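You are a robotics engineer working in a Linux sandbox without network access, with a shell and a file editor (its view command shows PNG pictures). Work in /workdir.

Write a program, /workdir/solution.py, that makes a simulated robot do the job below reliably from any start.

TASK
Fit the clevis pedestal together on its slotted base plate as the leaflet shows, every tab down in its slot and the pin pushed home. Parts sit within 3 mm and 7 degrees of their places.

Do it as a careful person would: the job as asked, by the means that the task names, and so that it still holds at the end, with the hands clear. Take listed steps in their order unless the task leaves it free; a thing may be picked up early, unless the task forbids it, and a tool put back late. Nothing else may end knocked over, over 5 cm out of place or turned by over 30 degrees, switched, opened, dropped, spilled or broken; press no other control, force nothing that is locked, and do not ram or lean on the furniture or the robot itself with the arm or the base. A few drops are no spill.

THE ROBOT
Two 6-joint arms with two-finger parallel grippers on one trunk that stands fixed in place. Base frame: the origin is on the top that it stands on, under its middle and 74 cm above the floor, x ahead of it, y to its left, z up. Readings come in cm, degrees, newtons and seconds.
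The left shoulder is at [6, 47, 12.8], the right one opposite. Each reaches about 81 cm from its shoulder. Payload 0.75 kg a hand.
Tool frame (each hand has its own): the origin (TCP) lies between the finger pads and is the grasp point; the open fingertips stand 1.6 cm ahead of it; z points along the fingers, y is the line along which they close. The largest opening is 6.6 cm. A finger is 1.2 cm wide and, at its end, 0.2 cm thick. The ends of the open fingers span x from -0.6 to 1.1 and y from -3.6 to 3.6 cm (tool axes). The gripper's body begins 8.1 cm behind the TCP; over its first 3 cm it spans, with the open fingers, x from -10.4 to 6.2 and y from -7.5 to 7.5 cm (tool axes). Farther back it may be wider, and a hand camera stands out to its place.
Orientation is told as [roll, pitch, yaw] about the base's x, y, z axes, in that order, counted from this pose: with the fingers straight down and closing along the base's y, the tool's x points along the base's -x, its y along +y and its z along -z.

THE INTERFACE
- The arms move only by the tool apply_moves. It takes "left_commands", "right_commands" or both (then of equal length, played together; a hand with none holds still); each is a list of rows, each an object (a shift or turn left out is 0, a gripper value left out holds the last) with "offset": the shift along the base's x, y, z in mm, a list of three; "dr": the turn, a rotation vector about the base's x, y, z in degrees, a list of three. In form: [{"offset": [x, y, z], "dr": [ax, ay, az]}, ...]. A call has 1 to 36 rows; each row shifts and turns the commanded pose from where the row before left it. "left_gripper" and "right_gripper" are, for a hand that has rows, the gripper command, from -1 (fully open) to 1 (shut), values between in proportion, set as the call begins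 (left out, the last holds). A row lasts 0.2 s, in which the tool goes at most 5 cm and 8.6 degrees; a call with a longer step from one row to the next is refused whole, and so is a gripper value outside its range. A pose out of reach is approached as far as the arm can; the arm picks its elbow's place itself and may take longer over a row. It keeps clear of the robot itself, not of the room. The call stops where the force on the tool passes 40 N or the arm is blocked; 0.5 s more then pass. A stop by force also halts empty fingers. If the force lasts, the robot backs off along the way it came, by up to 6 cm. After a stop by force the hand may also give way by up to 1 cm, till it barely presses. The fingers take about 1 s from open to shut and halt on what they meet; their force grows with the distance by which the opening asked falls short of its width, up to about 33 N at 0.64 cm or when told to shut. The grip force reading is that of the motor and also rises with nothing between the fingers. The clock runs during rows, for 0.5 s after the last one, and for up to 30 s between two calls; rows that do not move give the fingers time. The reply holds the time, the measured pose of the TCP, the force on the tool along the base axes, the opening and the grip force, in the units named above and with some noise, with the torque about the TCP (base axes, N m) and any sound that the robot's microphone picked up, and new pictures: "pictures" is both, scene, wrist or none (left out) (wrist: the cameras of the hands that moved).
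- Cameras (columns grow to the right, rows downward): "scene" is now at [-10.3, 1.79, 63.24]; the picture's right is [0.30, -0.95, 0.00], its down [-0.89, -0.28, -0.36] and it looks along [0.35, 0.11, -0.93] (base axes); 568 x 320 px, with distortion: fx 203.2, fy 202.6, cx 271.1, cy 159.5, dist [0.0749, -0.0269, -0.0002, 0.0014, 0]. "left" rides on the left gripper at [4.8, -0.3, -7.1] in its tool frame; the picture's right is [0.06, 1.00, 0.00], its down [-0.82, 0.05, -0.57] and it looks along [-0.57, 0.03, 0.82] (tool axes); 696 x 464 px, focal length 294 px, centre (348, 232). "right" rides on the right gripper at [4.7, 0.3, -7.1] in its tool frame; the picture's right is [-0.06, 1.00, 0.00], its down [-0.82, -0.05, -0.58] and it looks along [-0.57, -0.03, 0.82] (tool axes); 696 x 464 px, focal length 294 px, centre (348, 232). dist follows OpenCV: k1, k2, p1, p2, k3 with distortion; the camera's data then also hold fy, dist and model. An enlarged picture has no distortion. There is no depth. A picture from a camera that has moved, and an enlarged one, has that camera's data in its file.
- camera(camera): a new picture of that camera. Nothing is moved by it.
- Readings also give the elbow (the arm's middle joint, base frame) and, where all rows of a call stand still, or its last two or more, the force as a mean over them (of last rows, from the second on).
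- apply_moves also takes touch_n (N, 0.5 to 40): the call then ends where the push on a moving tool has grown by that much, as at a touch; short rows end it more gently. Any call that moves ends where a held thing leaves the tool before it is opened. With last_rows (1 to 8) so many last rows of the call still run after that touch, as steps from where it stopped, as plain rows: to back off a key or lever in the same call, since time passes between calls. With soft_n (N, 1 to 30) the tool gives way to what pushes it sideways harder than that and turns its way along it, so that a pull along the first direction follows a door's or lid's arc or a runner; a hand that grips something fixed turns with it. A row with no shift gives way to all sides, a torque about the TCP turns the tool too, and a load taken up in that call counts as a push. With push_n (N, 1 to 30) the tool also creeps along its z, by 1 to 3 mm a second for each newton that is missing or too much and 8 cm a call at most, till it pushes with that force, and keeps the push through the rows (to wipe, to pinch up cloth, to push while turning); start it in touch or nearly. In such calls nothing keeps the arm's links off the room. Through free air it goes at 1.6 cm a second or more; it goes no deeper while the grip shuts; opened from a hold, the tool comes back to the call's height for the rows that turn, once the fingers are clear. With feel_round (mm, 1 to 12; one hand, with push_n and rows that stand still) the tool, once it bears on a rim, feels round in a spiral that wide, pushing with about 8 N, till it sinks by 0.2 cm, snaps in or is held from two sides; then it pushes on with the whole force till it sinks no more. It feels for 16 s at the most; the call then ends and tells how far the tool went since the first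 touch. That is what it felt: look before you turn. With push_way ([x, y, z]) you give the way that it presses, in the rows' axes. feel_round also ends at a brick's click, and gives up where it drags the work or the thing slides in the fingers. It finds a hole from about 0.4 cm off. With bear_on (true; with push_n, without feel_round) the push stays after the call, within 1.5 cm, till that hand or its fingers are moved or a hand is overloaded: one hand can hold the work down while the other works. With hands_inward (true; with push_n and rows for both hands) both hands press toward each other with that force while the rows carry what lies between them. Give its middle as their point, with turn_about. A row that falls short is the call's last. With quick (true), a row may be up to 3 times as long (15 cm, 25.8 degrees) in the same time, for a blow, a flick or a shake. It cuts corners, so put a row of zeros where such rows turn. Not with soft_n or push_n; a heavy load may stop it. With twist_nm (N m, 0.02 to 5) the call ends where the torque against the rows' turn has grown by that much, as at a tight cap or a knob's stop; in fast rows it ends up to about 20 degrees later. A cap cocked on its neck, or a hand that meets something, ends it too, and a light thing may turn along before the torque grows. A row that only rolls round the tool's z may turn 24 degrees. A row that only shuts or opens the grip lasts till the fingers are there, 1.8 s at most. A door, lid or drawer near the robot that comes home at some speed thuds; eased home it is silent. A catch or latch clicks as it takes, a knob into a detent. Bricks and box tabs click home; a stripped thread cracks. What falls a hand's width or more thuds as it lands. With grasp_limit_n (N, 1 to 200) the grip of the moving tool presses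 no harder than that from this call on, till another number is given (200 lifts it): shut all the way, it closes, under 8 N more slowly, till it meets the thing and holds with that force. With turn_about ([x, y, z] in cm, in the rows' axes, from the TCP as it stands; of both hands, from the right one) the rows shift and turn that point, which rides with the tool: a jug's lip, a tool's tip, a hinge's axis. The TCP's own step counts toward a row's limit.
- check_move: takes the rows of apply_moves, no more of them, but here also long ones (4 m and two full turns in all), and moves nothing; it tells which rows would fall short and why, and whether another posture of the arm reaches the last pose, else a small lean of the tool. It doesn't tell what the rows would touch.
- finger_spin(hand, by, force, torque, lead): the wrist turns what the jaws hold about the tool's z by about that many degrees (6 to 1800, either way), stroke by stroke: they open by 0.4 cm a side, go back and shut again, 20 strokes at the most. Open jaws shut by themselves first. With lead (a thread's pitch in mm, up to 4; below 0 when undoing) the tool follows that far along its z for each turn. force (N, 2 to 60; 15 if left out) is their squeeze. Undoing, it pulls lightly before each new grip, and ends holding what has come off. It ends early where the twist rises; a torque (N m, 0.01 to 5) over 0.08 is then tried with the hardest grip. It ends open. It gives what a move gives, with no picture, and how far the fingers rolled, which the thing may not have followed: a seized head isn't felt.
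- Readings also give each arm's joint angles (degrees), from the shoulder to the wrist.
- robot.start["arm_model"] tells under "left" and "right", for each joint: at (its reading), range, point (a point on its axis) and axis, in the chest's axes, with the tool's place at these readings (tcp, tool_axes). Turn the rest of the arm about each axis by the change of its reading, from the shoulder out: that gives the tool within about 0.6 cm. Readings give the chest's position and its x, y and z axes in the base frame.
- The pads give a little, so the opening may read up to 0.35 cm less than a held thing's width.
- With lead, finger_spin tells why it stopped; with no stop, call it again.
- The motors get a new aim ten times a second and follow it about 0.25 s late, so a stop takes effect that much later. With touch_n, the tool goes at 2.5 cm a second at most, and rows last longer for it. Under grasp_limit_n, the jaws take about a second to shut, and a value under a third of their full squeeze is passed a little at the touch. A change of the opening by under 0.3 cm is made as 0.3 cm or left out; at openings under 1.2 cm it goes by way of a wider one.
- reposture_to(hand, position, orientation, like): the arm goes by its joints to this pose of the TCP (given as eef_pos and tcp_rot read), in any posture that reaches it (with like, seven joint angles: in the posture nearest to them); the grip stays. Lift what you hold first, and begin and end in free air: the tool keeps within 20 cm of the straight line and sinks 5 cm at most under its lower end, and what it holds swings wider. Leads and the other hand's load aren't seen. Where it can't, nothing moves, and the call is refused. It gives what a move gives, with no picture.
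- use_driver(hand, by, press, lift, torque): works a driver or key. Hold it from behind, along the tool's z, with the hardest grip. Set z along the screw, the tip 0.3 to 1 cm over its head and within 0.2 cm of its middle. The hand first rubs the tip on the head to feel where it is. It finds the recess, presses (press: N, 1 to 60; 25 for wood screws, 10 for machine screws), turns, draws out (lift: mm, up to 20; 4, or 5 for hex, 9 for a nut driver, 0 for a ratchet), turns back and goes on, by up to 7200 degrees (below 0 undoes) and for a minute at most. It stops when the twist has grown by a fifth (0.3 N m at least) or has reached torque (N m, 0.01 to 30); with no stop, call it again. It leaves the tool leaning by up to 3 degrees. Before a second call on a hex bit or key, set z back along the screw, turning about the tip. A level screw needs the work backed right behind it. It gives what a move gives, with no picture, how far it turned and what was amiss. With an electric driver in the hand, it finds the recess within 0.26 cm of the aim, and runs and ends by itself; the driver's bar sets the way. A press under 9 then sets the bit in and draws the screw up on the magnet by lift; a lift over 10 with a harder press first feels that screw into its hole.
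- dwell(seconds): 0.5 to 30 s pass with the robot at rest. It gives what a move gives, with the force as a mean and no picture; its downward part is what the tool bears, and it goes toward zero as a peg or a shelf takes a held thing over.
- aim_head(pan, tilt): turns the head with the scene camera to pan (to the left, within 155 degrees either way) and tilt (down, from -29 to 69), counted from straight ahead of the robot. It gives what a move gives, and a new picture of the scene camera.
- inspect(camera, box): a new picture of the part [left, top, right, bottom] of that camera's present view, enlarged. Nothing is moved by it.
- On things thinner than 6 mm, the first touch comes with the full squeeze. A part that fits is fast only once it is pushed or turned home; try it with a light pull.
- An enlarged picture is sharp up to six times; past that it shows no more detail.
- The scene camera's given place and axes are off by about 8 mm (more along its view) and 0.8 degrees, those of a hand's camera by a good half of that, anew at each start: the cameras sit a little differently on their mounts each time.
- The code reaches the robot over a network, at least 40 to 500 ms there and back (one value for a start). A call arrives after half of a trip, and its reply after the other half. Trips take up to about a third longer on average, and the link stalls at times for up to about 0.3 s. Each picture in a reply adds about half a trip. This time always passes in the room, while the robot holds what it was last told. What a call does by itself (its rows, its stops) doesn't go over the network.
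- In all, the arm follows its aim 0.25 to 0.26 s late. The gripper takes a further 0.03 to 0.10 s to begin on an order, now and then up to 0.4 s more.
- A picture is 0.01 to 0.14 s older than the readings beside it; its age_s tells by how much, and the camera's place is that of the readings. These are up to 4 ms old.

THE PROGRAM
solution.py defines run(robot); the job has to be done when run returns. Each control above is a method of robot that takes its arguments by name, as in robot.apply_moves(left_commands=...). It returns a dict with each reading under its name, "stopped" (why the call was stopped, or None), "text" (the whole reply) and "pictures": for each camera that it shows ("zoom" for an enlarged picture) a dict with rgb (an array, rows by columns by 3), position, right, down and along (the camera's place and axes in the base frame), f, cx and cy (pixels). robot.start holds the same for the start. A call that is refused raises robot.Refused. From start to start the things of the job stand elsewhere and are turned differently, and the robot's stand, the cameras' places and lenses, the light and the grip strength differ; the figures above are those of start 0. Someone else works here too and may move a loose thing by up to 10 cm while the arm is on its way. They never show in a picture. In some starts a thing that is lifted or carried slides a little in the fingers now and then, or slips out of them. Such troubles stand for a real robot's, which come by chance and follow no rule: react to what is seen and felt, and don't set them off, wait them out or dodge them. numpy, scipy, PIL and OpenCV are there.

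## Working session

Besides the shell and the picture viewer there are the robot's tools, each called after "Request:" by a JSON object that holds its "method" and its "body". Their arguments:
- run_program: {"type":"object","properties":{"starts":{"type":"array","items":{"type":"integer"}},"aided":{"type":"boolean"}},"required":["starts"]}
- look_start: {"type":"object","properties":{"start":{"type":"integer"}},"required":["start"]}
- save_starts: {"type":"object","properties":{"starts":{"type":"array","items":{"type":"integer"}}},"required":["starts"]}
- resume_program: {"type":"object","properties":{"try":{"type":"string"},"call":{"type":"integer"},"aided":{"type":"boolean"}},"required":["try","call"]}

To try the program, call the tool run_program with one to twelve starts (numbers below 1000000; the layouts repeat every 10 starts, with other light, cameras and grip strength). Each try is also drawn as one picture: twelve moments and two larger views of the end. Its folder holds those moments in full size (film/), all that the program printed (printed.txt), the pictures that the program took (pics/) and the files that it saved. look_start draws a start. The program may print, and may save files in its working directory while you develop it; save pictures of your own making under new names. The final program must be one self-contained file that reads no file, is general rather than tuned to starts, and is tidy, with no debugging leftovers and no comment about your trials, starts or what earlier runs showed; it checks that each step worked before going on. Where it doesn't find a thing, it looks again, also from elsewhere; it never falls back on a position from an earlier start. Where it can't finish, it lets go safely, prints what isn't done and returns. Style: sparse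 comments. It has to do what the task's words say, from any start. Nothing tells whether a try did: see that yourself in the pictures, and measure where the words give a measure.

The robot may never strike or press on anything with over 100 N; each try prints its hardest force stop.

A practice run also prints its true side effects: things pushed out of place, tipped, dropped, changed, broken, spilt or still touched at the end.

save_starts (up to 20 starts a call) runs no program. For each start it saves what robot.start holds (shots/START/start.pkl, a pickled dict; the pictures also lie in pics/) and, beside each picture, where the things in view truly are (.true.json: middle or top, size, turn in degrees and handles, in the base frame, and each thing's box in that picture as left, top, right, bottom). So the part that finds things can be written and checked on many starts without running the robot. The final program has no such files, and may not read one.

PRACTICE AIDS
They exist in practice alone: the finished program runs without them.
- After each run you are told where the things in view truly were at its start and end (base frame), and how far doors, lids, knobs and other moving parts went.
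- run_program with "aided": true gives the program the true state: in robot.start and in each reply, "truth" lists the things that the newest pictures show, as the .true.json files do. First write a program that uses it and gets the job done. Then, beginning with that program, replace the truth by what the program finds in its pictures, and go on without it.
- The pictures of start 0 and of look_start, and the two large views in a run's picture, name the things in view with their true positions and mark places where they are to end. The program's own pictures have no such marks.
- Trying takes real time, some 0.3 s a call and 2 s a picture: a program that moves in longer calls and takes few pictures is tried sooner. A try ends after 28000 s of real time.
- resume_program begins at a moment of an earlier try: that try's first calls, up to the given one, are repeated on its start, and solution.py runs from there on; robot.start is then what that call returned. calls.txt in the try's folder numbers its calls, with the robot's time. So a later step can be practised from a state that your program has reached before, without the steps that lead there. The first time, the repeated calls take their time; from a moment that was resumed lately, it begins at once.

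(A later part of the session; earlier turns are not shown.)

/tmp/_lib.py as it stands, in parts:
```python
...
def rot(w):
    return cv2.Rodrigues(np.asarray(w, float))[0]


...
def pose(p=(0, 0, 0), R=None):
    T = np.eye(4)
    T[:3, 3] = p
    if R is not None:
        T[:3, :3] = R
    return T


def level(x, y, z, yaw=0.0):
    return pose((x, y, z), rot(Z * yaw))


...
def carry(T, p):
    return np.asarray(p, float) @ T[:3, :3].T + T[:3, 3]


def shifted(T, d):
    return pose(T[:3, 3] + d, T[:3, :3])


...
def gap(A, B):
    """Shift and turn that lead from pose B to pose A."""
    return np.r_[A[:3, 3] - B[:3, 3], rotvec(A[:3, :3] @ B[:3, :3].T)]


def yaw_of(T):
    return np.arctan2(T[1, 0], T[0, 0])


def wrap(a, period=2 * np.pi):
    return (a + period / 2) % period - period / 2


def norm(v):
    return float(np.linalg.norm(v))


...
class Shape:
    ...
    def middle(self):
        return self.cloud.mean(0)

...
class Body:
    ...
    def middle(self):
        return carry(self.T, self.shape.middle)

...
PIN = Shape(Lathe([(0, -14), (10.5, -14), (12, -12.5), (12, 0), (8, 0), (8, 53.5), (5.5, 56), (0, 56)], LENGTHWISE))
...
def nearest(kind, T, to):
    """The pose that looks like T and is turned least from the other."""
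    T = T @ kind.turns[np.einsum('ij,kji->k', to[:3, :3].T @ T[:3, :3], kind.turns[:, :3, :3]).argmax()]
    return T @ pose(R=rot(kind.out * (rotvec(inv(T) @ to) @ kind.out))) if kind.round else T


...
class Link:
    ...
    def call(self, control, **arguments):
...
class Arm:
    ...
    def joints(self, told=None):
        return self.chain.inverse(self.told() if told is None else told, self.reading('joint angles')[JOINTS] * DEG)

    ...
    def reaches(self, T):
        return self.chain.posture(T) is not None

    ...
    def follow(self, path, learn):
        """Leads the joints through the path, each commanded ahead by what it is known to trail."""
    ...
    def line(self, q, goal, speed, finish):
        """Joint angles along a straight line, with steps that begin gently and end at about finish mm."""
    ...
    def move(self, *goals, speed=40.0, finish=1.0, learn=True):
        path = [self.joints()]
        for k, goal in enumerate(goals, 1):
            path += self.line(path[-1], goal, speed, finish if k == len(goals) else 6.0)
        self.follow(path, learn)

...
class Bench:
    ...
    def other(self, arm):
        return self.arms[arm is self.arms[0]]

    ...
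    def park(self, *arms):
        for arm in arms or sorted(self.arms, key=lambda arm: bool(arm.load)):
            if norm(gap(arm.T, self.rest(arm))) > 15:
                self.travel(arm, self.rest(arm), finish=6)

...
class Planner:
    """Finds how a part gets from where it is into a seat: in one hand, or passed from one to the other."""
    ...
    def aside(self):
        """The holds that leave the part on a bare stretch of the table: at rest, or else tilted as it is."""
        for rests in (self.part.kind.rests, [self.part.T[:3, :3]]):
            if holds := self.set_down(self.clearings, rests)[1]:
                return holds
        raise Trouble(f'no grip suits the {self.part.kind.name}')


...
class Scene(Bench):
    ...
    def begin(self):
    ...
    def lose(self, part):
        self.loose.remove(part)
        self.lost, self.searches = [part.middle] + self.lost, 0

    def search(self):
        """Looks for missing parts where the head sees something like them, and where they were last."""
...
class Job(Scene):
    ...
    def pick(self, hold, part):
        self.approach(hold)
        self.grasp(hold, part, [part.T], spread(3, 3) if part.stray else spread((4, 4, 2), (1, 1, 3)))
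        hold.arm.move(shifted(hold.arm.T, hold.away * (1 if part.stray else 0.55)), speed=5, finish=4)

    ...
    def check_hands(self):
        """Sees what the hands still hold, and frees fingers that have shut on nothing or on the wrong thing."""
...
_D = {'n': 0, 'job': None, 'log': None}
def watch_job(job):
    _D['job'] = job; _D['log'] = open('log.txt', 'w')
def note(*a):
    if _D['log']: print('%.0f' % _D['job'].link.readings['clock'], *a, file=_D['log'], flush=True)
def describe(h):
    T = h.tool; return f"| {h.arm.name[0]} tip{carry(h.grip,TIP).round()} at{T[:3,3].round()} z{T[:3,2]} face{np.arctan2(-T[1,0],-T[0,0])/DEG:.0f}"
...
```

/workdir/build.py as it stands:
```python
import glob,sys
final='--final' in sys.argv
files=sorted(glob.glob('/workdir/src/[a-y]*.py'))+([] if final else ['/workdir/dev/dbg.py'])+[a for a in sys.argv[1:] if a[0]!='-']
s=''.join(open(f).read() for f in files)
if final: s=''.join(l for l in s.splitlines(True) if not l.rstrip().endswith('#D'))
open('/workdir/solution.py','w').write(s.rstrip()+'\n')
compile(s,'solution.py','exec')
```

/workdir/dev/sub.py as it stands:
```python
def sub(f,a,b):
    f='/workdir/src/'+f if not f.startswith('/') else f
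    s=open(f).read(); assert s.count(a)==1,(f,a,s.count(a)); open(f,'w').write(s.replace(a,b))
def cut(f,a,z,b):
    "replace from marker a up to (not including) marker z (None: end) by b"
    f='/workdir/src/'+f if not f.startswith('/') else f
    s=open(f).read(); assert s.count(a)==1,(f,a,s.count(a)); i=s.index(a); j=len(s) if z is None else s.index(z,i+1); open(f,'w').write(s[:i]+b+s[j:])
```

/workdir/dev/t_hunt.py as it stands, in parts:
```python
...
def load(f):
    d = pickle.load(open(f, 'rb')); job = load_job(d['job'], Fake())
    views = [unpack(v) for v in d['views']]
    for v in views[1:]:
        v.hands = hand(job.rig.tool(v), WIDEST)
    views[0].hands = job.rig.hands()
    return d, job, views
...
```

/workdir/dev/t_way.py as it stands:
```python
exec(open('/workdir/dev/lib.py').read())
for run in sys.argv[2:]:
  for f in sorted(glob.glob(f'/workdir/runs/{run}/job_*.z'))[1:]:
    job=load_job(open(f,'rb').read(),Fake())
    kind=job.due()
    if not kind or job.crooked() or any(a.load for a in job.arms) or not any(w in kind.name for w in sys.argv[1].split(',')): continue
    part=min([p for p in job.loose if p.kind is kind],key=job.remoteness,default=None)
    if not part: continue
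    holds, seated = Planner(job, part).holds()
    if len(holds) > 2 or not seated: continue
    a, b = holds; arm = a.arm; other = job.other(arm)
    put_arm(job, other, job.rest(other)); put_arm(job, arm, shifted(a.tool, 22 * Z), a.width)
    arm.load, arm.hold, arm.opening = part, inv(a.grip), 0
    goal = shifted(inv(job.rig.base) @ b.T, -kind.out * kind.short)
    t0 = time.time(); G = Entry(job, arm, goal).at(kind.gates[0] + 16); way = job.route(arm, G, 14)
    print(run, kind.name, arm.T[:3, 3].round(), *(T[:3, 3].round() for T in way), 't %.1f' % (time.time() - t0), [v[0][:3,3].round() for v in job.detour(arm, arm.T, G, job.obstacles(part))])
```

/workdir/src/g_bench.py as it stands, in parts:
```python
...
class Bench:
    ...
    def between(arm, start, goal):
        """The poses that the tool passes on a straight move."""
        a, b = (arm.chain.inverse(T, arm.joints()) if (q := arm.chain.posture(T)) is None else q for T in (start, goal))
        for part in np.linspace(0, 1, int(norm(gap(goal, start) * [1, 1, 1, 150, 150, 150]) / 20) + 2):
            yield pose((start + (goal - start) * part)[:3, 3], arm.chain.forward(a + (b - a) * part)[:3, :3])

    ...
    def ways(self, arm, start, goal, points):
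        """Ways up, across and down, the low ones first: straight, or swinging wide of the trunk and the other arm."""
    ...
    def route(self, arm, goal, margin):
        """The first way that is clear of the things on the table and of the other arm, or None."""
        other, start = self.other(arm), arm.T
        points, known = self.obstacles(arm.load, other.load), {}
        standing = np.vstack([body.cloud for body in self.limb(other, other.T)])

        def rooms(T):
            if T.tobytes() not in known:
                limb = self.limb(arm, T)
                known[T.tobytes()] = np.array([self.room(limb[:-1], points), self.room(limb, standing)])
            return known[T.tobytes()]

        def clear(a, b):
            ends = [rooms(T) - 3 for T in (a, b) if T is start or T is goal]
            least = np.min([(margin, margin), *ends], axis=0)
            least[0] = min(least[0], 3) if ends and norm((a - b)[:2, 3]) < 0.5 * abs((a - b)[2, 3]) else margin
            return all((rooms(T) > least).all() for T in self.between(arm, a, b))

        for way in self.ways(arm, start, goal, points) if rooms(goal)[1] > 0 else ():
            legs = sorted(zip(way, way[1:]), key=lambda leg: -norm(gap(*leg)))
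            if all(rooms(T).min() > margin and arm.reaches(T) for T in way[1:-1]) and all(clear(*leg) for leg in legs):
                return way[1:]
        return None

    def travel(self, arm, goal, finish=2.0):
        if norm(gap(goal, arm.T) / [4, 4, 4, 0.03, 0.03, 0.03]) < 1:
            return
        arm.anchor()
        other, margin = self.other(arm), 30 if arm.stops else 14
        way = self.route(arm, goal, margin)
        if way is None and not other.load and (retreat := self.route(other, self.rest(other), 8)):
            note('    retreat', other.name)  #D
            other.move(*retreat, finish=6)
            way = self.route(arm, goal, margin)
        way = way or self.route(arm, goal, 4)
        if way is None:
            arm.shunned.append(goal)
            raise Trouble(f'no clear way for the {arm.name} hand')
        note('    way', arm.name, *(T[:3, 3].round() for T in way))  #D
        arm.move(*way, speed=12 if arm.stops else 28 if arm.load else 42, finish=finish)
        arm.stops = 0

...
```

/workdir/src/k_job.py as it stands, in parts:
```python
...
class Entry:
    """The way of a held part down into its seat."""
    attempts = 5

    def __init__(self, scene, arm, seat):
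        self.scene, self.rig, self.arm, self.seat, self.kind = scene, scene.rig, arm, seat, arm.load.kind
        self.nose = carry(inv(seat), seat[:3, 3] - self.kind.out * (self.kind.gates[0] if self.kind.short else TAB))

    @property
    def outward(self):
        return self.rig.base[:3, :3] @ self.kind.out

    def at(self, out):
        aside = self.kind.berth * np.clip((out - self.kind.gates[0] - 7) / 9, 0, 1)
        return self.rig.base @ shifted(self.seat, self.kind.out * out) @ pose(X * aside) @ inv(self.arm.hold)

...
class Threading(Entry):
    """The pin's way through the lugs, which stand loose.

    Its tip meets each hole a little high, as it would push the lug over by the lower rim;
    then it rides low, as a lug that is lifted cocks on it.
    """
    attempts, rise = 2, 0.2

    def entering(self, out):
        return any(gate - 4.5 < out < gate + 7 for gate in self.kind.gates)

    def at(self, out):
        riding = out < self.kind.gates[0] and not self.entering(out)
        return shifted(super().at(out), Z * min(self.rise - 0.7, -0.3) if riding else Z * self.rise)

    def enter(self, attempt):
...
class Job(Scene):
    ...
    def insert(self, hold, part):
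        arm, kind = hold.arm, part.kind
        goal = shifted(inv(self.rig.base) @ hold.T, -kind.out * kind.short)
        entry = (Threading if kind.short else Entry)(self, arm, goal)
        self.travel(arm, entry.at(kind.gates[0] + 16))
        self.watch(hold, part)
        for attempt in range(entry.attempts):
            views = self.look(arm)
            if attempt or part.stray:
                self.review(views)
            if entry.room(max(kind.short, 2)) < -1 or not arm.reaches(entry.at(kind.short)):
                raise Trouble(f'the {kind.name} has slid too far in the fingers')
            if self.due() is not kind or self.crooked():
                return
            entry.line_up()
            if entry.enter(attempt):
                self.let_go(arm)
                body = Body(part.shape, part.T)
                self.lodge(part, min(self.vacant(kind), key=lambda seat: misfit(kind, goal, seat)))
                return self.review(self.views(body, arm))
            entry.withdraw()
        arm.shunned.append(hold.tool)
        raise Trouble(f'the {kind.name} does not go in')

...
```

```bash
cd /workdir && python - <<'E'
exec(open('/workdir/dev/sub.py').read())
cut('g_bench.py','''        for way in self.ways(arm, start, goal, points) if rooms(goal)[1] > 0 else ():''','''    def travel(''','''        def lowered(way):
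            """The way let down between its ends, so that a load that slips does not fall far."""
            way = [T for a, b in zip(way, way[1:]) for T in [a] + list(self.between(arm, a, b))[3:-2:3]
                   if T is a or norm((a - b)[:2, 3]) > 90] + [goal]
            for _, k in product(range(9), range(1, len(way) - 1)):
                T = shifted(way[k], -12 * Z)
                if (carry(T @ arm.hold, arm.load.shape.cloud)[:, 2].min() > 27 and rooms(T).min() > margin + 5
                        and clear(way[k - 1], T) and clear(T, way[k + 1]) and arm.reaches(T)):
                    way[k] = T
            return way

        for way in self.ways(arm, start, goal, points) if rooms(goal)[1] > 0 else ():
            legs = sorted(zip(way, way[1:]), key=lambda leg: -norm(gap(*leg)))
            if all(rooms(T).min() > margin and arm.reaches(T) for T in way[1:-1]) and all(clear(*leg) for leg in legs):
                return (lowered(way) if arm.load and arm.load.kind.round else way)[1:]
        return None

''')
E
(python dev/t_way.py pin,boss 031_start55 031_start51 031_start56 > /tmp/a.txt & python dev/t_way.py pin 031_start5{0,2,3,4,7,8,9} > /tmp/b.txt; wait); cat /tmp/a.txt /tmp/b.txt | sed 's/\. */ /g; s/  */ /g'
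```

```text
031_start55 threaded boss [271 88 48 ] [271 88 60 ] [220 107 60 ] [152 132 72 ] [114 96 72 ] [114 96 48 ] t 0 5 [array([152 , 132 , 48 ])]
031_start55 threaded boss [227 236 48 ] [227 236 60 ] [222 198 60 ] [217 160 60 ] [211 122 60 ] [206 84 72 ] [206 84 48 ] t 0 3 []
031_start55 threaded boss [293 228 48 ] [293 228 60 ] [282 170 60 ] [271 113 60 ] [260 55 60 ] [249 -2 60 ] [241 -41 72 ] [190 -69 72 ] [190 -69 48 ] t 0 5 [array([241 , -41 , 48 ])]
031_start55 threaded boss [224 307 48 ] [224 307 60 ] [208 262 60 ] [191 216 72 ] [175 170 72 ] [159 125 72 ] [142 79 108 ] [126 33 108 ] [110 -12 108 ] [ 93 -58 108 ] [ 93 -58 48 ] t 1 9 [array([ 58 , 104 , 48 ])]
031_start55 clevis pin [144 309 55 ] [144 309 67 ] [164 254 67 ] [185 198 55 ] [205 142 55 ] [225 87 79 ] [246 31 67 ] [259 -6 67 ] [213 -34 103 ] [168 -62 151 ] [138 -80 151 ] [138 -80 99 ] t 4 9 [array([259 , -6 , 86 ])]
031_start51 threaded boss [224 185 48 ] [224 185 60 ] [217 149 60 ] [209 113 60 ] [201 77 60 ] [193 41 72 ] [193 41 48 ] t 0 5 []
031_start51 threaded boss [311 177 48 ] [311 177 60 ] [262 149 60 ] [214 121 60 ] [165 93 72 ] [100 56 96 ] [100 56 48 ] t 1 0 []
031_start51 threaded boss [259 261 48 ] [259 261 60 ] [262 204 60 ] [265 147 60 ] [268 89 60 ] [271 32 60 ] [275 -45 60 ] [231 -73 72 ] [ 172 -111 72 ] [ 172 -111 48 ] t 1 0 [array([275 , -45 , 48 ])]
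031_start51 threaded boss [198 395 48 ] [198 395 108 ] [185 342 84 ] [172 289 84 ] [159 237 72 ] [147 184 72 ] [134 131 72 ] [121 79 96 ] [108 26 108 ] [ 95 -27 108 ] [ 78 -97 96 ] [ 78 -97 48 ] t 1 6 []
031_start51 clevis pin [147 310 55 ] [147 310 67 ] [164 254 67 ] [182 198 67 ] [199 142 55 ] [217 86 55 ] [234 30 67 ] [251 -26 67 ] [207 -57 103 ] [163 -89 151 ] [ 119 -121 151 ] [ 119 -121 99 ] t 4 2 [array([251 , -26 , 85 ])]
031_start56 threaded boss [295 120 48 ] [295 120 60 ] [269 102 60 ] [243 84 60 ] [208 60 60 ] [208 60 48 ] t 0 1 []
031_start56 threaded boss [304 185 48 ] [304 185 60 ] [260 154 72 ] [217 123 72 ] [174 92 84 ] [116 51 108 ] [116 51 48 ] t 1 9 []
031_start56 threaded boss [286 268 48 ] [286 268 60 ] [246 231 72 ] [207 194 72 ] [167 156 72 ] [128 119 60 ] [88 82 96 ] [100 31 108 ] [111 -20 108 ] [123 -70 108 ] [ 131 -104 108 ] [ 131 -104 48 ] t 1 7 [array([88 , 82 , 48 ])]
031_start56 threaded boss [255 410 48 ] [255 410 60 ] [265 355 60 ] [274 299 60 ] [284 243 60 ] [294 187 60 ] [304 132 60 ] [314 76 60 ] [320 39 60 ] [289 -5 60 ] [257 -49 72 ] [226 -93 84 ] [226 -93 48 ] t 1 6 [array([320 , 39 , 48 ])]
031_start56 clevis pin [204 312 55 ] [204 312 67 ] [214 256 67 ] [225 200 67 ] [236 144 67 ] [246 89 67 ] [257 33 67 ] [267 -23 79 ] [228 -63 151 ] [ 175 -115 151 ] [ 175 -115 98 ] t 3 0 [array([267 , -23 , 84 ])]
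031_start50 clevis pin [143 311 55 ] [143 311 67 ] [141 254 67 ] [139 197 67 ] [136 140 67 ] [134 82 79 ] [132 25 139 ] [130 -32 151 ] [128 -90 151 ] [128 -90 99 ] t 3 7 [array([92 , 31 , 84 ])]
031_start53 clevis pin [146 317 55 ] [146 317 67 ] [164 263 67 ] [183 209 67 ] [201 155 55 ] [219 101 67 ] [237 47 55 ] [255 -7 67 ] [207 -38 103 ] [159 -70 151 ] [127 -91 151 ] [127 -91 99 ] t 3 5 [array([255 , -7 , 84 ])]
031_start54 clevis pin [144 310 55 ] [144 310 67 ] [165 256 67 ] [186 202 67 ] [207 147 55 ] [228 93 79 ] [249 39 91 ] [270 -16 91 ] [229 -48 127 ] [188 -80 151 ] [ 161 -101 151 ] [ 161 -101 98 ] t 2 7 [array([270 , -16 , 84 ])]
031_start57 clevis pin [145 313 55 ] [145 313 67 ] [163 259 67 ] [182 205 67 ] [200 151 55 ] [219 97 55 ] [237 43 91 ] [256 -11 67 ] [209 -43 127 ] [162 -74 151 ] [131 -95 151 ] [131 -95 99 ] t 4 7 [array([256 , -11 , 84 ])]
031_start58 clevis pin [149 310 55 ] [149 310 67 ] [169 258 67 ] [189 205 55 ] [210 152 55 ] [230 99 55 ] [250 46 79 ] [277 -25 91 ] [236 -60 115 ] [195 -95 151 ] [ 168 -118 151 ] [ 168 -118 98 ] t 3 7 [array([277 , -25 , 84 ])]
031_start59 clevis pin [201 313 55 ] [201 313 67 ] [217 259 67 ] [232 204 67 ] [247 149 67 ] [263 94 67 ] [278 40 67 ] [294 -15 79 ] [246 -44 115 ] [199 -73 151 ] [ 151 -102 151 ] [ 151 -102 98 ] t 2 6 [array([294 , -15 , 82 ])]
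```

```bash
cd /workdir && cat > dev/x_pindrop.py <<'E'
def run(robot):
    _D['cap'] = 1200
    job = Job(robot); watch_job(job); job.begin()
    rng = np.random.default_rng(int(abs(sum(robot.start['pictures']['scene']['position'])) * 1e4))
    def where():
        t = job.link.call('camera', camera='scene').get('truth') or []
        return [(x['centre'], x['yaw']) for x in t if x['name'] == 'clevis pin']
    n = 0
    for _ in range(14):
        try:
            job.check_hands()
            pin = next((p for p in job.loose if p.shape is PIN), None)
            if not pin:
                if job.searches > 1: break
                job.search(); continue
            pin.tries += 1
            first = Planner(job, pin).aside()[0]; arm = first.arm
            note('==', describe(first))
            job.park(job.other(arm)); job.pick(first, pin)
            R = nearest(pin.kind, level(0, 0, 0, np.pi / 2), arm.T @ arm.hold)
            R = rot(Z * wrap(np.pi / 2 - yaw_of(arm.T @ arm.hold), np.pi)) @ arm.T[:3, :3]
            job.travel(arm, pose((235, 200, 62), R))
            path = [arm.joints()]; path += arm.line(path[0], pose((270, -30, 62), R), 14, 6)
            k = int(rng.integers(6, 12)); arm.follow(path[:k + 1], True)
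            arm.opening = arm.width + 12; arm.follow(path[k:k + 4], False); arm.load = None
            pin.T = arm.T @ arm.hold
            a = where(); arm.move(shifted(arm.T, 60 * Z)); job.link.call('dwell', seconds=10); job.park()
            print('drop', pin.middle.round(), a, '->', where())
            job.lose(pin); n += 1
            if n == 5: break
        except Trouble as t:
            print('trouble', t)
E
python build.py dev/x_pindrop.py
```

```text
(no output)
```

Request:
{"method": "run_program", "body": {"starts": [55,54], "aided": true}}

```text
start 55: the program ran to its end; ended at 716 s after 377 calls; force stops 0; side effects: none; picture: runs/032_start55/film.png
truly, at the start (base frame, cm): slotted base plate middle [15.5, 1.6, 0.3], turned 82.0 degrees; long web middle [14.0, -18.0, 3.7], turned -180.0 degrees; end gusset middle [6.0, 17.7, 3.1], turned 180.0 degrees; clevis lug middle [6.0, 26.8, 3.2], turned -180.0 degrees; long web middle [14.0, -22.5, 3.7], turned -180.0 degrees; end gusset middle [6.0, 22.2, 3.1], turned 180.0 degrees; clevis lug middle [6.0, 31.3, 3.2], turned -180.0 degrees; cross web middle [14.0, -27.0, 3.4], turned -180.0 degrees; cross web middle [14.0, -31.5, 3.4], turned -180.0 degrees; cross web middle [14.0, -36.0, 3.4], turned -180.0 degrees; threaded boss middle [27.3, 9.1, 1.0], turned 116.0 degrees; threaded boss middle [23.1, 24.0, 1.0], turned 65.0 degrees; threaded boss middle [29.7, 22.9, 1.0], turned 54.0 degrees; threaded boss middle [22.9, 30.9, 1.0], turned 98.0 degrees; top plate middle [13.2, 22.0, 2.1], turned 90.0 degrees; clevis pin middle [15.0, 34.0, 2.2], turned 90.0 degrees
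truly, at the end (base frame, cm): slotted base plate middle [15.5, 1.6, 0.3], turned 82.0 degrees; long web middle [14.0, -18.0, 3.7], turned -180.0 degrees; end gusset middle [6.0, 17.7, 3.1], turned 180.0 degrees; clevis lug middle [6.0, 26.8, 3.2], turned -180.0 degrees; long web middle [14.0, -22.5, 3.7], turned -180.0 degrees; end gusset middle [6.0, 22.2, 3.1], turned 180.0 degrees; clevis lug middle [6.0, 31.3, 3.2], turned -180.0 degrees; cross web middle [14.0, -27.0, 3.4], turned -180.0 degrees; cross web middle [14.0, -31.5, 3.4], turned -180.0 degrees; cross web middle [14.0, -36.0, 3.4], turned -180.0 degrees; threaded boss middle [29.4, 9.0, 1.1], turned 110.0 degrees; threaded boss middle [23.1, 24.0, 1.0], turned 65.0 degrees; threaded boss middle [29.7, 22.9, 1.0], turned 54.0 degrees; threaded boss middle [22.9, 30.9, 1.0], turned 98.0 degrees; top plate middle [13.2, 22.0, 2.1], turned 90.0 degrees; clevis pin middle [25.7, 12.2, 1.0], turned 90.0 degrees
drop [259.  70.  50.] [([25.6, 11.1, 1.0], 91.0)] -> [([25.6, 11.1, 1.0], 91.0)]
trouble stopped in row 9 (left hand): the held thing left the tool; the commanded pose is now the measured one
drop [251.  95.  50.] [([25.0, 15.8, 1.0], 88.0)] -> [([25.0, 15.8, 1.0], 88.0)]
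drop [256.  81.  49.] [([27.0, 13.5, 1.0], 107.0)] -> [([27.3, 13.6, 1.0], 109.0)]
drop [250. 124.  48.] [([24.6, 16.6, 1.0], 89.0)] -> [([24.6, 16.6, 1.0], 89.0)]
drop [254.  95.  48.] [([25.7, 12.2, 1.0], 90.0)] -> [([25.7, 12.2, 1.0], 90.0)]

start 54: the program ran to its end; ended at 619 s after 380 calls; force stops 0; side effects: none; picture: runs/032_start54/film.png
truly, at the start (base frame, cm): slotted base plate middle [18.1, -0.6, 0.3], turned 84.0 degrees; long web middle [14.0, -18.0, 3.7], turned -180.0 degrees; end gusset middle [6.0, 17.7, 3.1], turned 180.0 degrees; clevis lug middle [6.0, 26.8, 3.2], turned -180.0 degrees; long web middle [14.0, -22.5, 3.7], turned -180.0 degrees; end gusset middle [6.0, 22.2, 3.1], turned 180.0 degrees; clevis lug middle [6.0, 31.3, 3.2], turned -180.0 degrees; cross web middle [14.0, -27.0, 3.4], turned -180.0 degrees; cross web middle [14.0, -31.5, 3.4], turned -180.0 degrees; cross web middle [14.0, -36.0, 3.4], turned -180.0 degrees; threaded boss middle [29.7, 12.1, 1.0], turned 87.0 degrees; threaded boss middle [30.8, 22.3, 1.0], turned 58.0 degrees; threaded boss middle [24.1, 21.7, 1.0], turned 127.0 degrees; threaded boss middle [25.2, 29.2, 1.0], turned 76.0 degrees; top plate middle [15.0, 21.5, 2.1], turned 90.0 degrees; clevis pin middle [15.0, 34.0, 2.2], turned 90.0 degrees
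truly, at the end (base frame, cm): slotted base plate middle [18.1, -0.6, 0.3], turned 84.0 degrees; long web middle [14.0, -18.0, 3.7], turned -180.0 degrees; end gusset middle [6.0, 17.7, 3.1], turned 180.0 degrees; clevis lug middle [6.0, 26.8, 3.2], turned -180.0 degrees; long web middle [14.0, -22.5, 3.7], turned -180.0 degrees; end gusset middle [6.0, 22.2, 3.1], turned 180.0 degrees; clevis lug middle [6.0, 31.3, 3.2], turned -180.0 degrees; cross web middle [14.0, -27.0, 3.4], turned -180.0 degrees; cross web middle [14.0, -31.5, 3.4], turned -180.0 degrees; cross web middle [14.0, -36.0, 3.4], turned -180.0 degrees; threaded boss middle [30.6, 12.5, 1.0], turned 84.0 degrees; threaded boss middle [30.8, 22.3, 1.0], turned 58.0 degrees; threaded boss middle [24.1, 21.7, 1.0], turned 127.0 degrees; threaded boss middle [25.2, 29.2, 1.0], turned 76.0 degrees; top plate middle [15.0, 21.5, 2.1], turned 90.0 degrees; clevis pin middle [23.7, 14.8, 1.0], turned 86.0 degrees
drop [257.  96.  51.] [([22.0, 16.6, 1.0], 82.0)] -> [([21.8, 16.6, 1.0], 81.0)]
drop [252.  82.  50.] [([27.6, 13.9, 1.0], 94.0)] -> [([27.6, 13.9, 1.0], 94.0)]
drop [252.  64.  50.] [([23.6, 11.3, 1.3], 90.0)] -> [([23.6, 11.3, 1.3], 90.0)]
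drop [264.  54.  48.] [([29.3, 10.5, 1.0], 110.0)] -> [([29.3, 10.5, 1.0], 110.0)]
drop [254. 108.  50.] [([23.7, 14.8, 1.0], 86.0)] -> [([23.7, 14.8, 1.0], 86.0)]
```

```bash
cd /workdir && python - <<'E'
exec(open('/workdir/dev/sub.py').read())
sub('k_job.py',"    attempts = 5\n","    attempts, standoff = 5, 16\n")
sub('k_job.py',"    attempts, rise = 2, 0.2\n","    attempts, standoff, rise = 2, 24, 0.2\n")
sub('k_job.py',"""        return shifted(super().at(out), Z * min(self.rise - 0.7, -0.3) if riding else Z * self.rise)
""","""        height = min(self.rise - 0.7, -0.3) if riding else max(self.rise, out - self.kind.gates[0] - 14)
        return shifted(super().at(out), Z * height)
""")
sub('k_job.py',"entry.at(kind.gates[0] + 16))","entry.at(kind.gates[0] + entry.standoff))")
sub('/workdir/dev/t_way.py',"Entry(job, arm, goal).at(kind.gates[0] + 16)","(e := (Threading if kind.short else Entry)(job, arm, goal)).at(kind.gates[0] + e.standoff)")
E
(python dev/t_way.py pin 031_start55 031_start51 031_start56 031_start50 031_start52 > /tmp/a.txt & python dev/t_way.py pin 031_start5{3,4,7,8,9} > /tmp/b.txt; wait); cat /tmp/a.txt /tmp/b.txt | sed 's/\. */ /g; s/  */ /g'
```

```text
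031_start55 clevis pin [144 309 55 ] [144 309 67 ] [202 309 67 ] [260 309 55 ] [260 252 61 ] [260 196 55 ] [260 139 61 ] [260 82 55 ] [260 25 73 ] [260 -32 79 ] [260 -88 61 ] [207 -88 109 ] [137 -88 109 ] t 3 1 [array([259 , -10 , 91 ])]
031_start51 clevis pin [147 310 55 ] [147 310 67 ] [200 310 67 ] [200 252 61 ] [200 195 66 ] [200 138 59 ] [200 81 53 ] [200 24 94 ] [200 -33 100 ] [200 -90 105 ] [ 200 -129 109 ] [ 118 -129 109 ] t 2 2 [array([251 , -30 , 90 ])]
031_start56 clevis pin [204 312 55 ] [204 312 67 ] [211 254 73 ] [218 196 66 ] [225 139 72 ] [232 81 65 ] [239 23 83 ] [246 -35 88 ] [ 256 -112 108 ] [ 175 -123 108 ] t 1 9 [array([308 , -27 , 90 ])]
031_start50 clevis pin [143 311 55 ] [143 311 67 ] [140 253 67 ] [138 195 67 ] [135 137 67 ] [132 78 79 ] [129 20 139 ] [127 -38 151 ] [124 -97 151 ] [124 -97 109 ] t 4 3 [array([90 , 27 , 92 ])]
031_start53 clevis pin [146 317 55 ] [146 317 67 ] [162 259 73 ] [177 202 67 ] [193 145 61 ] [208 87 67 ] [224 30 73 ] [239 -27 55 ] [255 -84 61 ] [200 -90 109 ] [126 -99 109 ] t 2 7 [array([254 , -11 , 92 ])]
031_start54 clevis pin [144 310 55 ] [144 310 67 ] [202 310 67 ] [260 310 55 ] [260 253 61 ] [260 196 54 ] [260 139 60 ] [260 82 77 ] [260 25 95 ] [260 -33 100 ] [ 260 -109 96 ] [ 210 -109 108 ] [ 160 -109 108 ] t 2 3 [array([269 , -20 , 91 ])]
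031_start57 clevis pin [145 313 55 ] [145 313 67 ] [202 313 67 ] [260 313 55 ] [260 256 61 ] [260 200 54 ] [260 143 60 ] [260 86 66 ] [260 30 60 ] [260 -27 77 ] [ 260 -103 73 ] [ 204 -103 109 ] [ 129 -103 109 ] t 2 6 [array([255 , -15 , 92 ])]
031_start58 clevis pin [149 310 55 ] [149 310 67 ] [205 310 55 ] [260 310 55 ] [260 253 61 ] [260 196 54 ] [260 139 59 ] [260 83 64 ] [260 26 82 ] [260 -31 99 ] [260 -88 104 ] [ 260 -126 84 ] [ 205 -126 108 ] [ 168 -126 108 ] t 2 1 [array([276 , -29 , 92 ])]
031_start59 clevis pin [201 313 55 ] [201 313 67 ] [260 313 55 ] [260 256 61 ] [260 198 54 ] [260 140 60 ] [260 82 77 ] [260 25 95 ] [260 -33 100 ] [ 260 -110 108 ] [ 205 -110 108 ] [ 149 -110 108 ] t 2 4 [array([293 , -19 , 89 ])]
```

```bash
cd /workdir && cat > /tmp/cfg.py <<'E'
SEED, CAP = 1, 2400; PLAIN = []
CHANCE = {'long web': .05, 'cross web': .1, 'end gusset': .2, 'threaded boss': .05, 'top plate': .2, 'clevis lug': .15, 'clevis pin': .3}
E
python build.py dev/x_slip.py /tmp/cfg.py; cp -r src /tmp/src_033
```

```text
(no output)
```

Request:
{"method": "run_program", "body": {"starts": [57,60,61,62,63,65,68,69], "aided": true}}

```text
start 57: the program ran to its end; ended at 1698 s after 799 calls; force stops 0; side effects: none; picture: runs/033_start57/film.png
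truly, at the start (base frame, cm): slotted base plate middle [16.5, -0.9, 0.3], turned 75.0 degrees; long web middle [14.0, -18.0, 3.7], turned -180.0 degrees; end gusset middle [6.0, 17.7, 3.1], turned 180.0 degrees; clevis lug middle [6.0, 26.8, 3.2], turned -180.0 degrees; long web middle [14.0, -22.5, 3.7], turned -180.0 degrees; end gusset middle [6.0, 22.2, 3.1], turned 180.0 degrees; clevis lug middle [6.0, 31.3, 3.2], turned -180.0 degrees; cross web middle [14.0, -27.0, 3.4], turned -180.0 degrees; cross web middle [14.0, -31.5, 3.4], turned -180.0 degrees; cross web middle [14.0, -36.0, 3.4], turned -180.0 degrees; threaded boss middle [30.4, 12.4, 1.0], turned 82.0 degrees; threaded boss middle [31.4, 17.4, 1.0], turned 102.0 degrees; threaded boss middle [31.3, 23.4, 1.0], turned 67.0 degrees; threaded boss middle [23.5, 26.4, 1.0], turned 73.0 degrees; top plate middle [14.8, 21.9, 2.1], turned 90.0 degrees; clevis pin middle [15.0, 34.0, 2.2], turned 90.0 degrees
truly, at the end (base frame, cm): slotted base plate middle [16.5, -0.9, 0.3], turned 75.0 degrees; long web middle [18.3, -1.3, 3.1], turned -105.0 degrees; end gusset middle [18.3, 5.7, 2.5], turned 75.0 degrees; clevis lug middle [16.9, 0.4, 8.2], turned -15.0 degrees; long web middle [14.8, -0.4, 3.1], turned -105.0 degrees; end gusset middle [14.7, -7.4, 2.5], turned -105.0 degrees; clevis lug middle [16.2, -2.1, 8.2], turned -15.0 degrees; cross web middle [15.3, -5.2, 2.8], turned -15.0 degrees; cross web middle [16.5, -0.9, 2.8], turned -15.0 degrees; cross web middle [17.7, 3.5, 2.8], turned -15.0 degrees; threaded boss middle [14.0, 7.9, 1.1], turned 58.0 degrees; threaded boss middle [23.2, 5.4, 1.1], turned 19.0 degrees; threaded boss middle [19.1, -9.7, 1.1], turned 34.0 degrees;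 threaded boss middle [9.8, -7.2, 1.1], turned -31.0 degrees; top plate middle [16.5, -0.9, 5.9], turned 75.0 degrees; clevis pin middle [16.6, -0.4, 8.7], turned 75.0 degrees
Setback: stopped in row 2 (right hand): the held thing left the tool; the commanded pose is now the measured one
Setback: the left hand has lost its load
Setback: stopped in row 9 (right hand): the held thing left the tool; the commanded pose is now the measured one
The pedestal is fitted together.

start 60: the program ran to its end; ended at 1584 s after 1092 calls; force stops 0; side effects: none; picture: runs/033_start60/film.png
truly, at the start (base frame, cm): slotted base plate middle [18.2, -0.8, 0.3], turned 61.0 degrees; long web middle [14.0, -18.0, 3.7], turned -180.0 degrees; end gusset middle [6.0, 17.7, 3.1], turned 180.0 degrees; clevis lug middle [6.0, 26.8, 3.2], turned -180.0 degrees; long web middle [14.0, -22.5, 3.7], turned -180.0 degrees; end gusset middle [6.0, 22.2, 3.1], turned 180.0 degrees; clevis lug middle [6.0, 31.3, 3.2], turned -180.0 degrees; cross web middle [14.0, -27.0, 3.4], turned -180.0 degrees; cross web middle [14.0, -31.5, 3.4], turned -180.0 degrees; cross web middle [14.0, -36.0, 3.4], turned -180.0 degrees; threaded boss middle [31.6, 7.6, 1.0], turned 75.0 degrees; threaded boss middle [24.7, 23.0, 1.0], turned 62.0 degrees; threaded boss middle [31.2, 27.1, 1.0], turned 91.0 degrees; threaded boss middle [21.1, 41.0, 1.0], turned 56.0 degrees; top plate middle [15.0, 21.5, 2.1], turned 90.0 degrees; clevis pin middle [15.0, 34.0, 2.2], turned 90.0 degrees
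truly, at the end (base frame, cm): slotted base plate middle [18.2, -0.8, 0.3], turned 61.0 degrees; long web middle [19.7, -1.6, 3.1], turned -119.0 degrees; end gusset middle [21.4, 5.2, 2.5], turned 60.0 degrees; clevis lug middle [18.8, 0.5, 8.2], turned -29.0 degrees; long web middle [16.6, 0.1, 3.1], turned -119.0 degrees; end gusset middle [14.9, -6.7, 2.5], turned -119.0 degrees; clevis lug middle [17.5, -1.8, 8.2], turned -29.0 degrees; cross web middle [16.0, -4.7, 2.8], turned -29.0 degrees; cross web middle [18.2, -0.8, 2.8], turned -29.0 degrees; cross web middle [20.3, 3.2, 2.8], turned -29.0 degrees; threaded boss middle [17.7, 8.4, 1.1], turned 55.0 degrees; threaded boss middle [26.1, 3.7, 1.1], turned 132.0 degrees; threaded boss middle [10.2, -5.3, 1.1], turned -31.0 degrees; threaded boss middle [18.6, -9.9, 1.1], turned 149.0 degrees; top plate middle [18.2, -0.7, 5.9], turned 61.0 degrees; clevis pin middle [18.4, -0.2, 8.7], turned 61.0 degrees
Setback: the left hand has lost its load
The pedestal is fitted together.

start 61: the program ran to its end; ended at 1411 s after 1032 calls; force stops 0; side effects: none; picture: runs/033_start61/film.png
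truly, at the start (base frame, cm): slotted base plate middle [13.9, -2.4, 0.3], turned 82.0 degrees; long web middle [14.0, -18.0, 3.7], turned -180.0 degrees; end gusset middle [6.0, 17.7, 3.1], turned 180.0 degrees; clevis lug middle [6.0, 26.8, 3.2], turned -180.0 degrees; long web middle [14.0, -22.5, 3.7], turned -180.0 degrees; end gusset middle [6.0, 22.2, 3.1], turned 180.0 degrees; clevis lug middle [6.0, 31.3, 3.2], turned -180.0 degrees; cross web middle [14.0, -27.0, 3.4], turned -180.0 degrees; cross web middle [14.0, -31.5, 3.4], turned -180.0 degrees; cross web middle [14.0, -36.0, 3.4], turned -180.0 degrees; threaded boss middle [31.3, 18.1, 1.0], turned 98.0 degrees; threaded boss middle [22.6, 19.0, 1.0], turned 89.0 degrees; threaded boss middle [26.2, 26.4, 1.0], turned 114.0 degrees; threaded boss middle [20.1, 39.8, 1.0], turned 91.0 degrees; top plate middle [15.0, 21.5, 2.1], turned 90.0 degrees; clevis pin middle [15.0, 34.0, 2.2], turned 90.0 degrees
truly, at the end (base frame, cm): slotted base plate middle [14.2, 1.0, 0.3], turned 78.0 degrees; long web middle [16.0, 0.6, 3.1], turned -102.0 degrees; end gusset middle [15.7, 7.6, 2.5], turned 78.0 degrees; clevis lug middle [14.5, 2.3, 8.2], turned -12.0 degrees; long web middle [12.5, 1.4, 3.1], turned -102.0 degrees; end gusset middle [12.8, -5.7, 2.5], turned -102.0 degrees; clevis lug middle [13.9, -0.2, 8.2], turned -12.0 degrees; cross web middle [13.3, -3.4, 2.8], turned -12.0 degrees; cross web middle [14.2, 1.0, 2.8], turned -12.0 degrees; cross web middle [15.2, 5.4, 2.8], turned -12.0 degrees; threaded boss middle [20.6, 7.6, 1.1], turned 19.0 degrees; threaded boss middle [11.2, 9.6, 1.1], turned 79.0 degrees; threaded boss middle [17.3, -7.7, 1.1], turned 112.0 degrees; threaded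 boss middle [7.9, -5.6, 1.1], turned 137.0 degrees; top plate middle [14.2, 1.0, 5.9], turned 78.0 degrees; clevis pin middle [14.3, 1.6, 8.7], turned 78.0 degrees
Setback: the base plate is not where it was
Setback: the base plate is not where it was
Setback: the right hand has lost its load
Setback: the left hand has lost its load
Setback: the left hand has lost its load
The pedestal is fitted together.

start 62: the program ran to its end; ended at 1369 s after 1098 calls; force stops 0; side effects: none; picture: runs/033_start62/film.png
truly, at the start (base frame, cm): slotted base plate middle [14.3, -4.5, 0.3], turned 88.0 degrees; long web middle [14.0, -18.0, 3.7], turned -180.0 degrees; end gusset middle [6.0, 17.7, 3.1], turned -180.0 degrees; clevis lug middle [6.0, 26.8, 3.2], turned -180.0 degrees; long web middle [14.0, -22.5, 3.7], turned -180.0 degrees; end gusset middle [6.0, 22.2, 3.1], turned -180.0 degrees; clevis lug middle [6.0, 31.3, 3.2], turned -180.0 degrees; cross web middle [14.0, -27.0, 3.4], turned -180.0 degrees; cross web middle [14.0, -31.5, 3.4], turned -180.0 degrees; cross web middle [14.0, -36.0, 3.4], turned -180.0 degrees; threaded boss middle [19.2, 8.7, 1.0], turned 89.0 degrees; threaded boss middle [26.5, 10.7, 1.0], turned 106.0 degrees; threaded boss middle [31.9, 19.2, 1.0], turned 102.0 degrees; threaded boss middle [25.5, 25.7, 1.0], turned 127.0 degrees; top plate middle [13.2, 22.1, 2.1], turned 89.0 degrees; clevis pin middle [14.9, 34.0, 2.2], turned 90.0 degrees
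truly, at the end (base frame, cm): slotted base plate middle [14.3, -4.5, 0.3], turned 88.0 degrees; long web middle [12.4, -4.4, 3.1], turned -92.0 degrees; end gusset middle [14.5, 2.2, 2.5], turned 88.0 degrees; clevis lug middle [14.3, -3.2, 8.2], turned 178.0 degrees; long web middle [16.0, -4.6, 3.1], turned -92.0 degrees; end gusset middle [14.0, -11.3, 2.5], turned -92.0 degrees; clevis lug middle [14.2, -5.8, 8.2], turned -2.0 degrees; cross web middle [14.4, 0.0, 2.8], turned 178.0 degrees; cross web middle [14.1, -9.0, 2.8], turned 178.0 degrees; cross web middle [14.2, -4.5, 2.8], turned 178.0 degrees; threaded boss middle [19.3, 3.1, 1.1], turned 32.0 degrees; threaded boss middle [9.1, -12.1, 1.1], turned 114.0 degrees; threaded boss middle [9.8, 3.5, 1.1], turned 107.0 degrees; threaded boss middle [18.8, -12.6, 1.1], turned 122.0 degrees; top plate middle [14.3, -4.5, 5.9], turned 88.0 degrees; clevis pin middle [14.3, -4.0, 8.7], turned 88.0 degrees
Setback: stopped in row 14 (right hand): the held thing left the tool; the commanded pose is now the measured one
Setback: the cross web needs another grip
Setback: the left hand has lost its load
Setback: the threaded boss is not where it was
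The pedestal is fitted together.

start 63: the program ran to its end; ended at 2417 s after 1153 calls; force stops 0; side effects: ped pin on the floor; picture: runs/033_start63/film.png
truly, at the start (base frame, cm): slotted base plate middle [14.4, 0.1, 0.3], turned 82.0 degrees; long web middle [14.0, -18.0, 3.7], turned -180.0 degrees; end gusset middle [6.0, 17.7, 3.1], turned 180.0 degrees; clevis lug middle [6.0, 26.8, 3.2], turned -180.0 degrees; long web middle [14.0, -22.5, 3.7], turned -180.0 degrees; end gusset middle [6.0, 22.2, 3.1], turned 180.0 degrees; clevis lug middle [6.0, 31.3, 3.2], turned -180.0 degrees; cross web middle [14.0, -27.0, 3.4], turned -180.0 degrees; cross web middle [14.0, -31.5, 3.4], turned -180.0 degrees; cross web middle [14.0, -36.0, 3.4], turned -180.0 degrees; threaded boss middle [24.8, 14.4, 1.0], turned 91.0 degrees; threaded boss middle [28.2, 21.5, 1.0], turned 101.0 degrees; threaded boss middle [28.6, 26.0, 1.0], turned 109.0 degrees; threaded boss middle [31.3, 31.8, 1.0], turned 77.0 degrees; top plate middle [14.6, 21.9, 2.1], turned 92.0 degrees; clevis pin middle [15.0, 34.0, 2.2], turned 90.0 degrees
truly, at the end (base frame, cm): slotted base plate middle [14.4, 0.1, 0.3], turned 82.0 degrees; long web middle [12.7, 0.3, 3.1], turned -98.0 degrees; end gusset middle [15.4, 6.8, 2.5], turned 82.0 degrees; clevis lug middle [14.7, 1.3, 8.2], turned -8.0 degrees; long web middle [16.2, -0.2, 3.1], turned -98.0 degrees; end gusset middle [13.5, -6.7, 2.5], turned -98.0 degrees; clevis lug middle [14.3, -1.3, 8.2], turned -8.0 degrees; cross web middle [13.8, -4.4, 2.8], turned 172.0 degrees; cross web middle [14.5, 0.1, 2.8], turned 172.0 degrees; cross web middle [15.1, 4.5, 2.8], turned 172.0 degrees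; threaded boss middle [10.7, 8.4, 1.1], turned 90.0 degrees; threaded boss middle [20.3, 7.1, 1.1], turned 19.0 degrees; threaded boss middle [18.1, -8.4, 1.1], turned 86.0 degrees; threaded boss middle [8.6, -7.0, 1.1], turned -48.0 degrees; top plate middle [14.5, 0.0, 5.9], turned 82.0 degrees
Setback: the left hand has lost its load
Setback: the left hand has lost its load
cap

start 65: the program ran to its end; ended at 1525 s after 1124 calls; force stops 0; side effects: none; picture: runs/033_start65/film.png
truly, at the start (base frame, cm): slotted base plate middle [15.5, 1.6, 0.3], turned 82.0 degrees; long web middle [14.0, -18.0, 3.7], turned -180.0 degrees; end gusset middle [6.0, 17.7, 3.1], turned 180.0 degrees; clevis lug middle [6.0, 26.8, 3.2], turned -180.0 degrees; long web middle [14.0, -22.5, 3.7], turned -180.0 degrees; end gusset middle [6.0, 22.2, 3.1], turned 180.0 degrees; clevis lug middle [6.0, 31.3, 3.2], turned -180.0 degrees; cross web middle [14.0, -27.0, 3.4], turned -180.0 degrees; cross web middle [14.0, -31.5, 3.4], turned -180.0 degrees; cross web middle [14.0, -36.0, 3.4], turned -180.0 degrees; threaded boss middle [27.3, 9.1, 1.0], turned 116.0 degrees; threaded boss middle [23.1, 24.0, 1.0], turned 65.0 degrees; threaded boss middle [29.7, 22.9, 1.0], turned 54.0 degrees; threaded boss middle [22.9, 30.9, 1.0], turned 98.0 degrees; top plate middle [13.2, 22.0, 2.1], turned 90.0 degrees; clevis pin middle [15.0, 34.0, 2.2], turned 90.0 degrees
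truly, at the end (base frame, cm): slotted base plate middle [15.5, 1.6, 0.3], turned 82.0 degrees; long web middle [13.7, 1.9, 3.1], turned -97.0 degrees; end gusset middle [16.4, 8.3, 2.5], turned 82.0 degrees; clevis lug middle [15.6, 3.0, 8.2], turned -8.0 degrees; long web middle [17.3, 1.4, 3.1], turned -97.0 degrees; end gusset middle [14.6, -5.1, 2.5], turned -97.0 degrees; clevis lug middle [15.3, 0.4, 8.2], turned -7.0 degrees; cross web middle [14.9, -2.8, 2.8], turned 172.0 degrees; cross web middle [15.5, 1.6, 2.8], turned 172.0 degrees; cross web middle [16.1, 6.1, 2.8], turned -7.0 degrees; threaded boss middle [11.7, 10.0, 1.1], turned 107.0 degrees; threaded boss middle [21.2, 8.7, 1.1], turned -8.0 degrees; threaded boss middle [19.2, -6.8, 1.1], turned 35.0 degrees; threaded boss middle [9.7, -5.5, 1.1], turned 2.0 degrees; top plate middle [15.5, 1.6, 5.9], turned 82.0 degrees; clevis pin middle [15.5, 2.2, 8.7], turned 83.0 degrees
Setback: the threaded boss is not where it was
Setback: the left hand has lost its load
Setback: the clevis pin needs another grip
Setback: the clevis pin needs another grip
The pedestal is fitted together.

start 68: the program ran to its end; ended at 1222 s after 779 calls; force stops 0; side effects: none; picture: runs/033_start68/film.png
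truly, at the start (base frame, cm): slotted base plate middle [17.3, -2.3, 0.3], turned 90.0 degrees; long web middle [14.0, -18.0, 3.7], turned -180.0 degrees; end gusset middle [6.0, 17.7, 3.1], turned 180.0 degrees; clevis lug middle [6.0, 26.8, 3.2], turned -180.0 degrees; long web middle [14.0, -22.5, 3.7], turned -180.0 degrees; end gusset middle [6.0, 22.2, 3.1], turned 180.0 degrees; clevis lug middle [6.0, 31.3, 3.2], turned -180.0 degrees; cross web middle [14.0, -27.0, 3.4], turned -180.0 degrees; cross web middle [14.0, -31.5, 3.4], turned -180.0 degrees; cross web middle [14.0, -36.0, 3.4], turned -180.0 degrees; threaded boss middle [27.9, 9.4, 1.0], turned 68.0 degrees; threaded boss middle [30.4, 19.2, 1.0], turned 70.0 degrees; threaded boss middle [25.0, 23.6, 1.0], turned 84.0 degrees; threaded boss middle [25.5, 35.1, 1.0], turned 118.0 degrees; top plate middle [13.6, 21.7, 2.1], turned 84.0 degrees; clevis pin middle [15.0, 34.0, 2.2], turned 90.0 degrees
truly, at the end (base frame, cm): slotted base plate middle [17.0, -3.1, 0.3], turned 89.0 degrees; long web middle [15.2, -3.0, 3.1], turned -91.0 degrees; end gusset middle [17.1, 3.7, 2.5], turned 89.0 degrees; clevis lug middle [17.0, -1.8, 8.2], turned -1.0 degrees; long web middle [18.8, -3.1, 3.1], turned -91.0 degrees; end gusset middle [16.8, -9.9, 2.5], turned -90.0 degrees; clevis lug middle [16.9, -4.4, 8.2], turned -1.0 degrees; cross web middle [16.8, -7.6, 2.8], turned 179.0 degrees; cross web middle [16.9, -3.1, 2.8], turned 179.0 degrees; cross web middle [17.0, 1.4, 2.8], turned 179.0 degrees; threaded boss middle [12.3, 4.8, 1.1], turned 67.0 degrees; threaded boss middle [21.9, 4.6, 1.1], turned 2.0 degrees; threaded boss middle [11.9, -10.8, 1.1], turned 7.0 degrees; threaded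 boss middle [21.6, -11.0, 1.1], turned 86.0 degrees; top plate middle [17.0, -3.1, 5.9], turned 89.0 degrees; clevis pin middle [16.9, -2.6, 8.7], turned 89.0 degrees
The pedestal is fitted together.

start 69: the program ran to its end; ended at 2670 s after 2307 calls; force stops 0; side effects: none; picture: runs/033_start69/film.png
truly, at the start (base frame, cm): slotted base plate middle [17.5, -1.3, 0.3], turned 76.0 degrees; long web middle [19.0, -18.0, 3.7], turned -180.0 degrees; end gusset middle [11.0, 17.7, 3.1], turned -180.0 degrees; clevis lug middle [11.0, 26.8, 3.2], turned -180.0 degrees; long web middle [19.0, -22.5, 3.7], turned -180.0 degrees; end gusset middle [11.0, 22.2, 3.1], turned -180.0 degrees; clevis lug middle [11.0, 31.3, 3.2], turned -180.0 degrees; cross web middle [19.0, -27.0, 3.4], turned -180.0 degrees; cross web middle [19.0, -31.5, 3.4], turned -180.0 degrees; cross web middle [19.0, -36.0, 3.4], turned -180.0 degrees; threaded boss middle [30.0, 17.4, 1.0], turned 71.0 degrees; threaded boss middle [34.5, 18.1, 1.0], turned 130.0 degrees; threaded boss middle [27.4, 27.0, 1.0], turned 85.0 degrees; threaded boss middle [28.7, 40.4, 1.0], turned 53.0 degrees; top plate middle [20.0, 21.5, 2.1], turned 90.0 degrees; clevis pin middle [19.9, 34.0, 2.2], turned 90.0 degrees
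truly, at the end (base frame, cm): slotted base plate middle [17.5, -1.3, 0.3], turned 76.0 degrees; long web middle [15.7, -0.8, 3.1], turned -104.0 degrees; end gusset middle [11.0, 17.7, 3.1], turned -180.0 degrees; clevis lug middle [11.0, 26.8, 3.2], turned -180.0 degrees; long web middle [19.2, -1.7, 3.1], turned -104.0 degrees; end gusset middle [11.0, 22.2, 3.1], turned -180.0 degrees; clevis lug middle [11.0, 31.3, 3.2], turned -180.0 degrees; cross web middle [16.4, -5.6, 2.8], turned 166.0 degrees; cross web middle [17.5, -1.3, 2.8], turned 166.0 degrees; cross web middle [17.5, -44.5, 0.3], turned -177.0 degrees; threaded boss middle [30.0, 17.4, 1.0], turned 71.0 degrees; threaded boss middle [34.5, 18.1, 1.0], turned 130.0 degrees; threaded boss middle [27.4, 27.0, 1.0], turned 85.0 degrees; threaded boss middle [28.7, 40.4, 1.0], turned 53.0 degrees; top plate middle [20.0, 21.5, 2.1], turned 90.0 degrees; clevis pin middle [19.9, 34.0, 2.2], turned 90.0 degrees
Setback: the right hand has lost its load
Setback: the cross web is not where it was
Setback: the cross web is not where it was
cap
```

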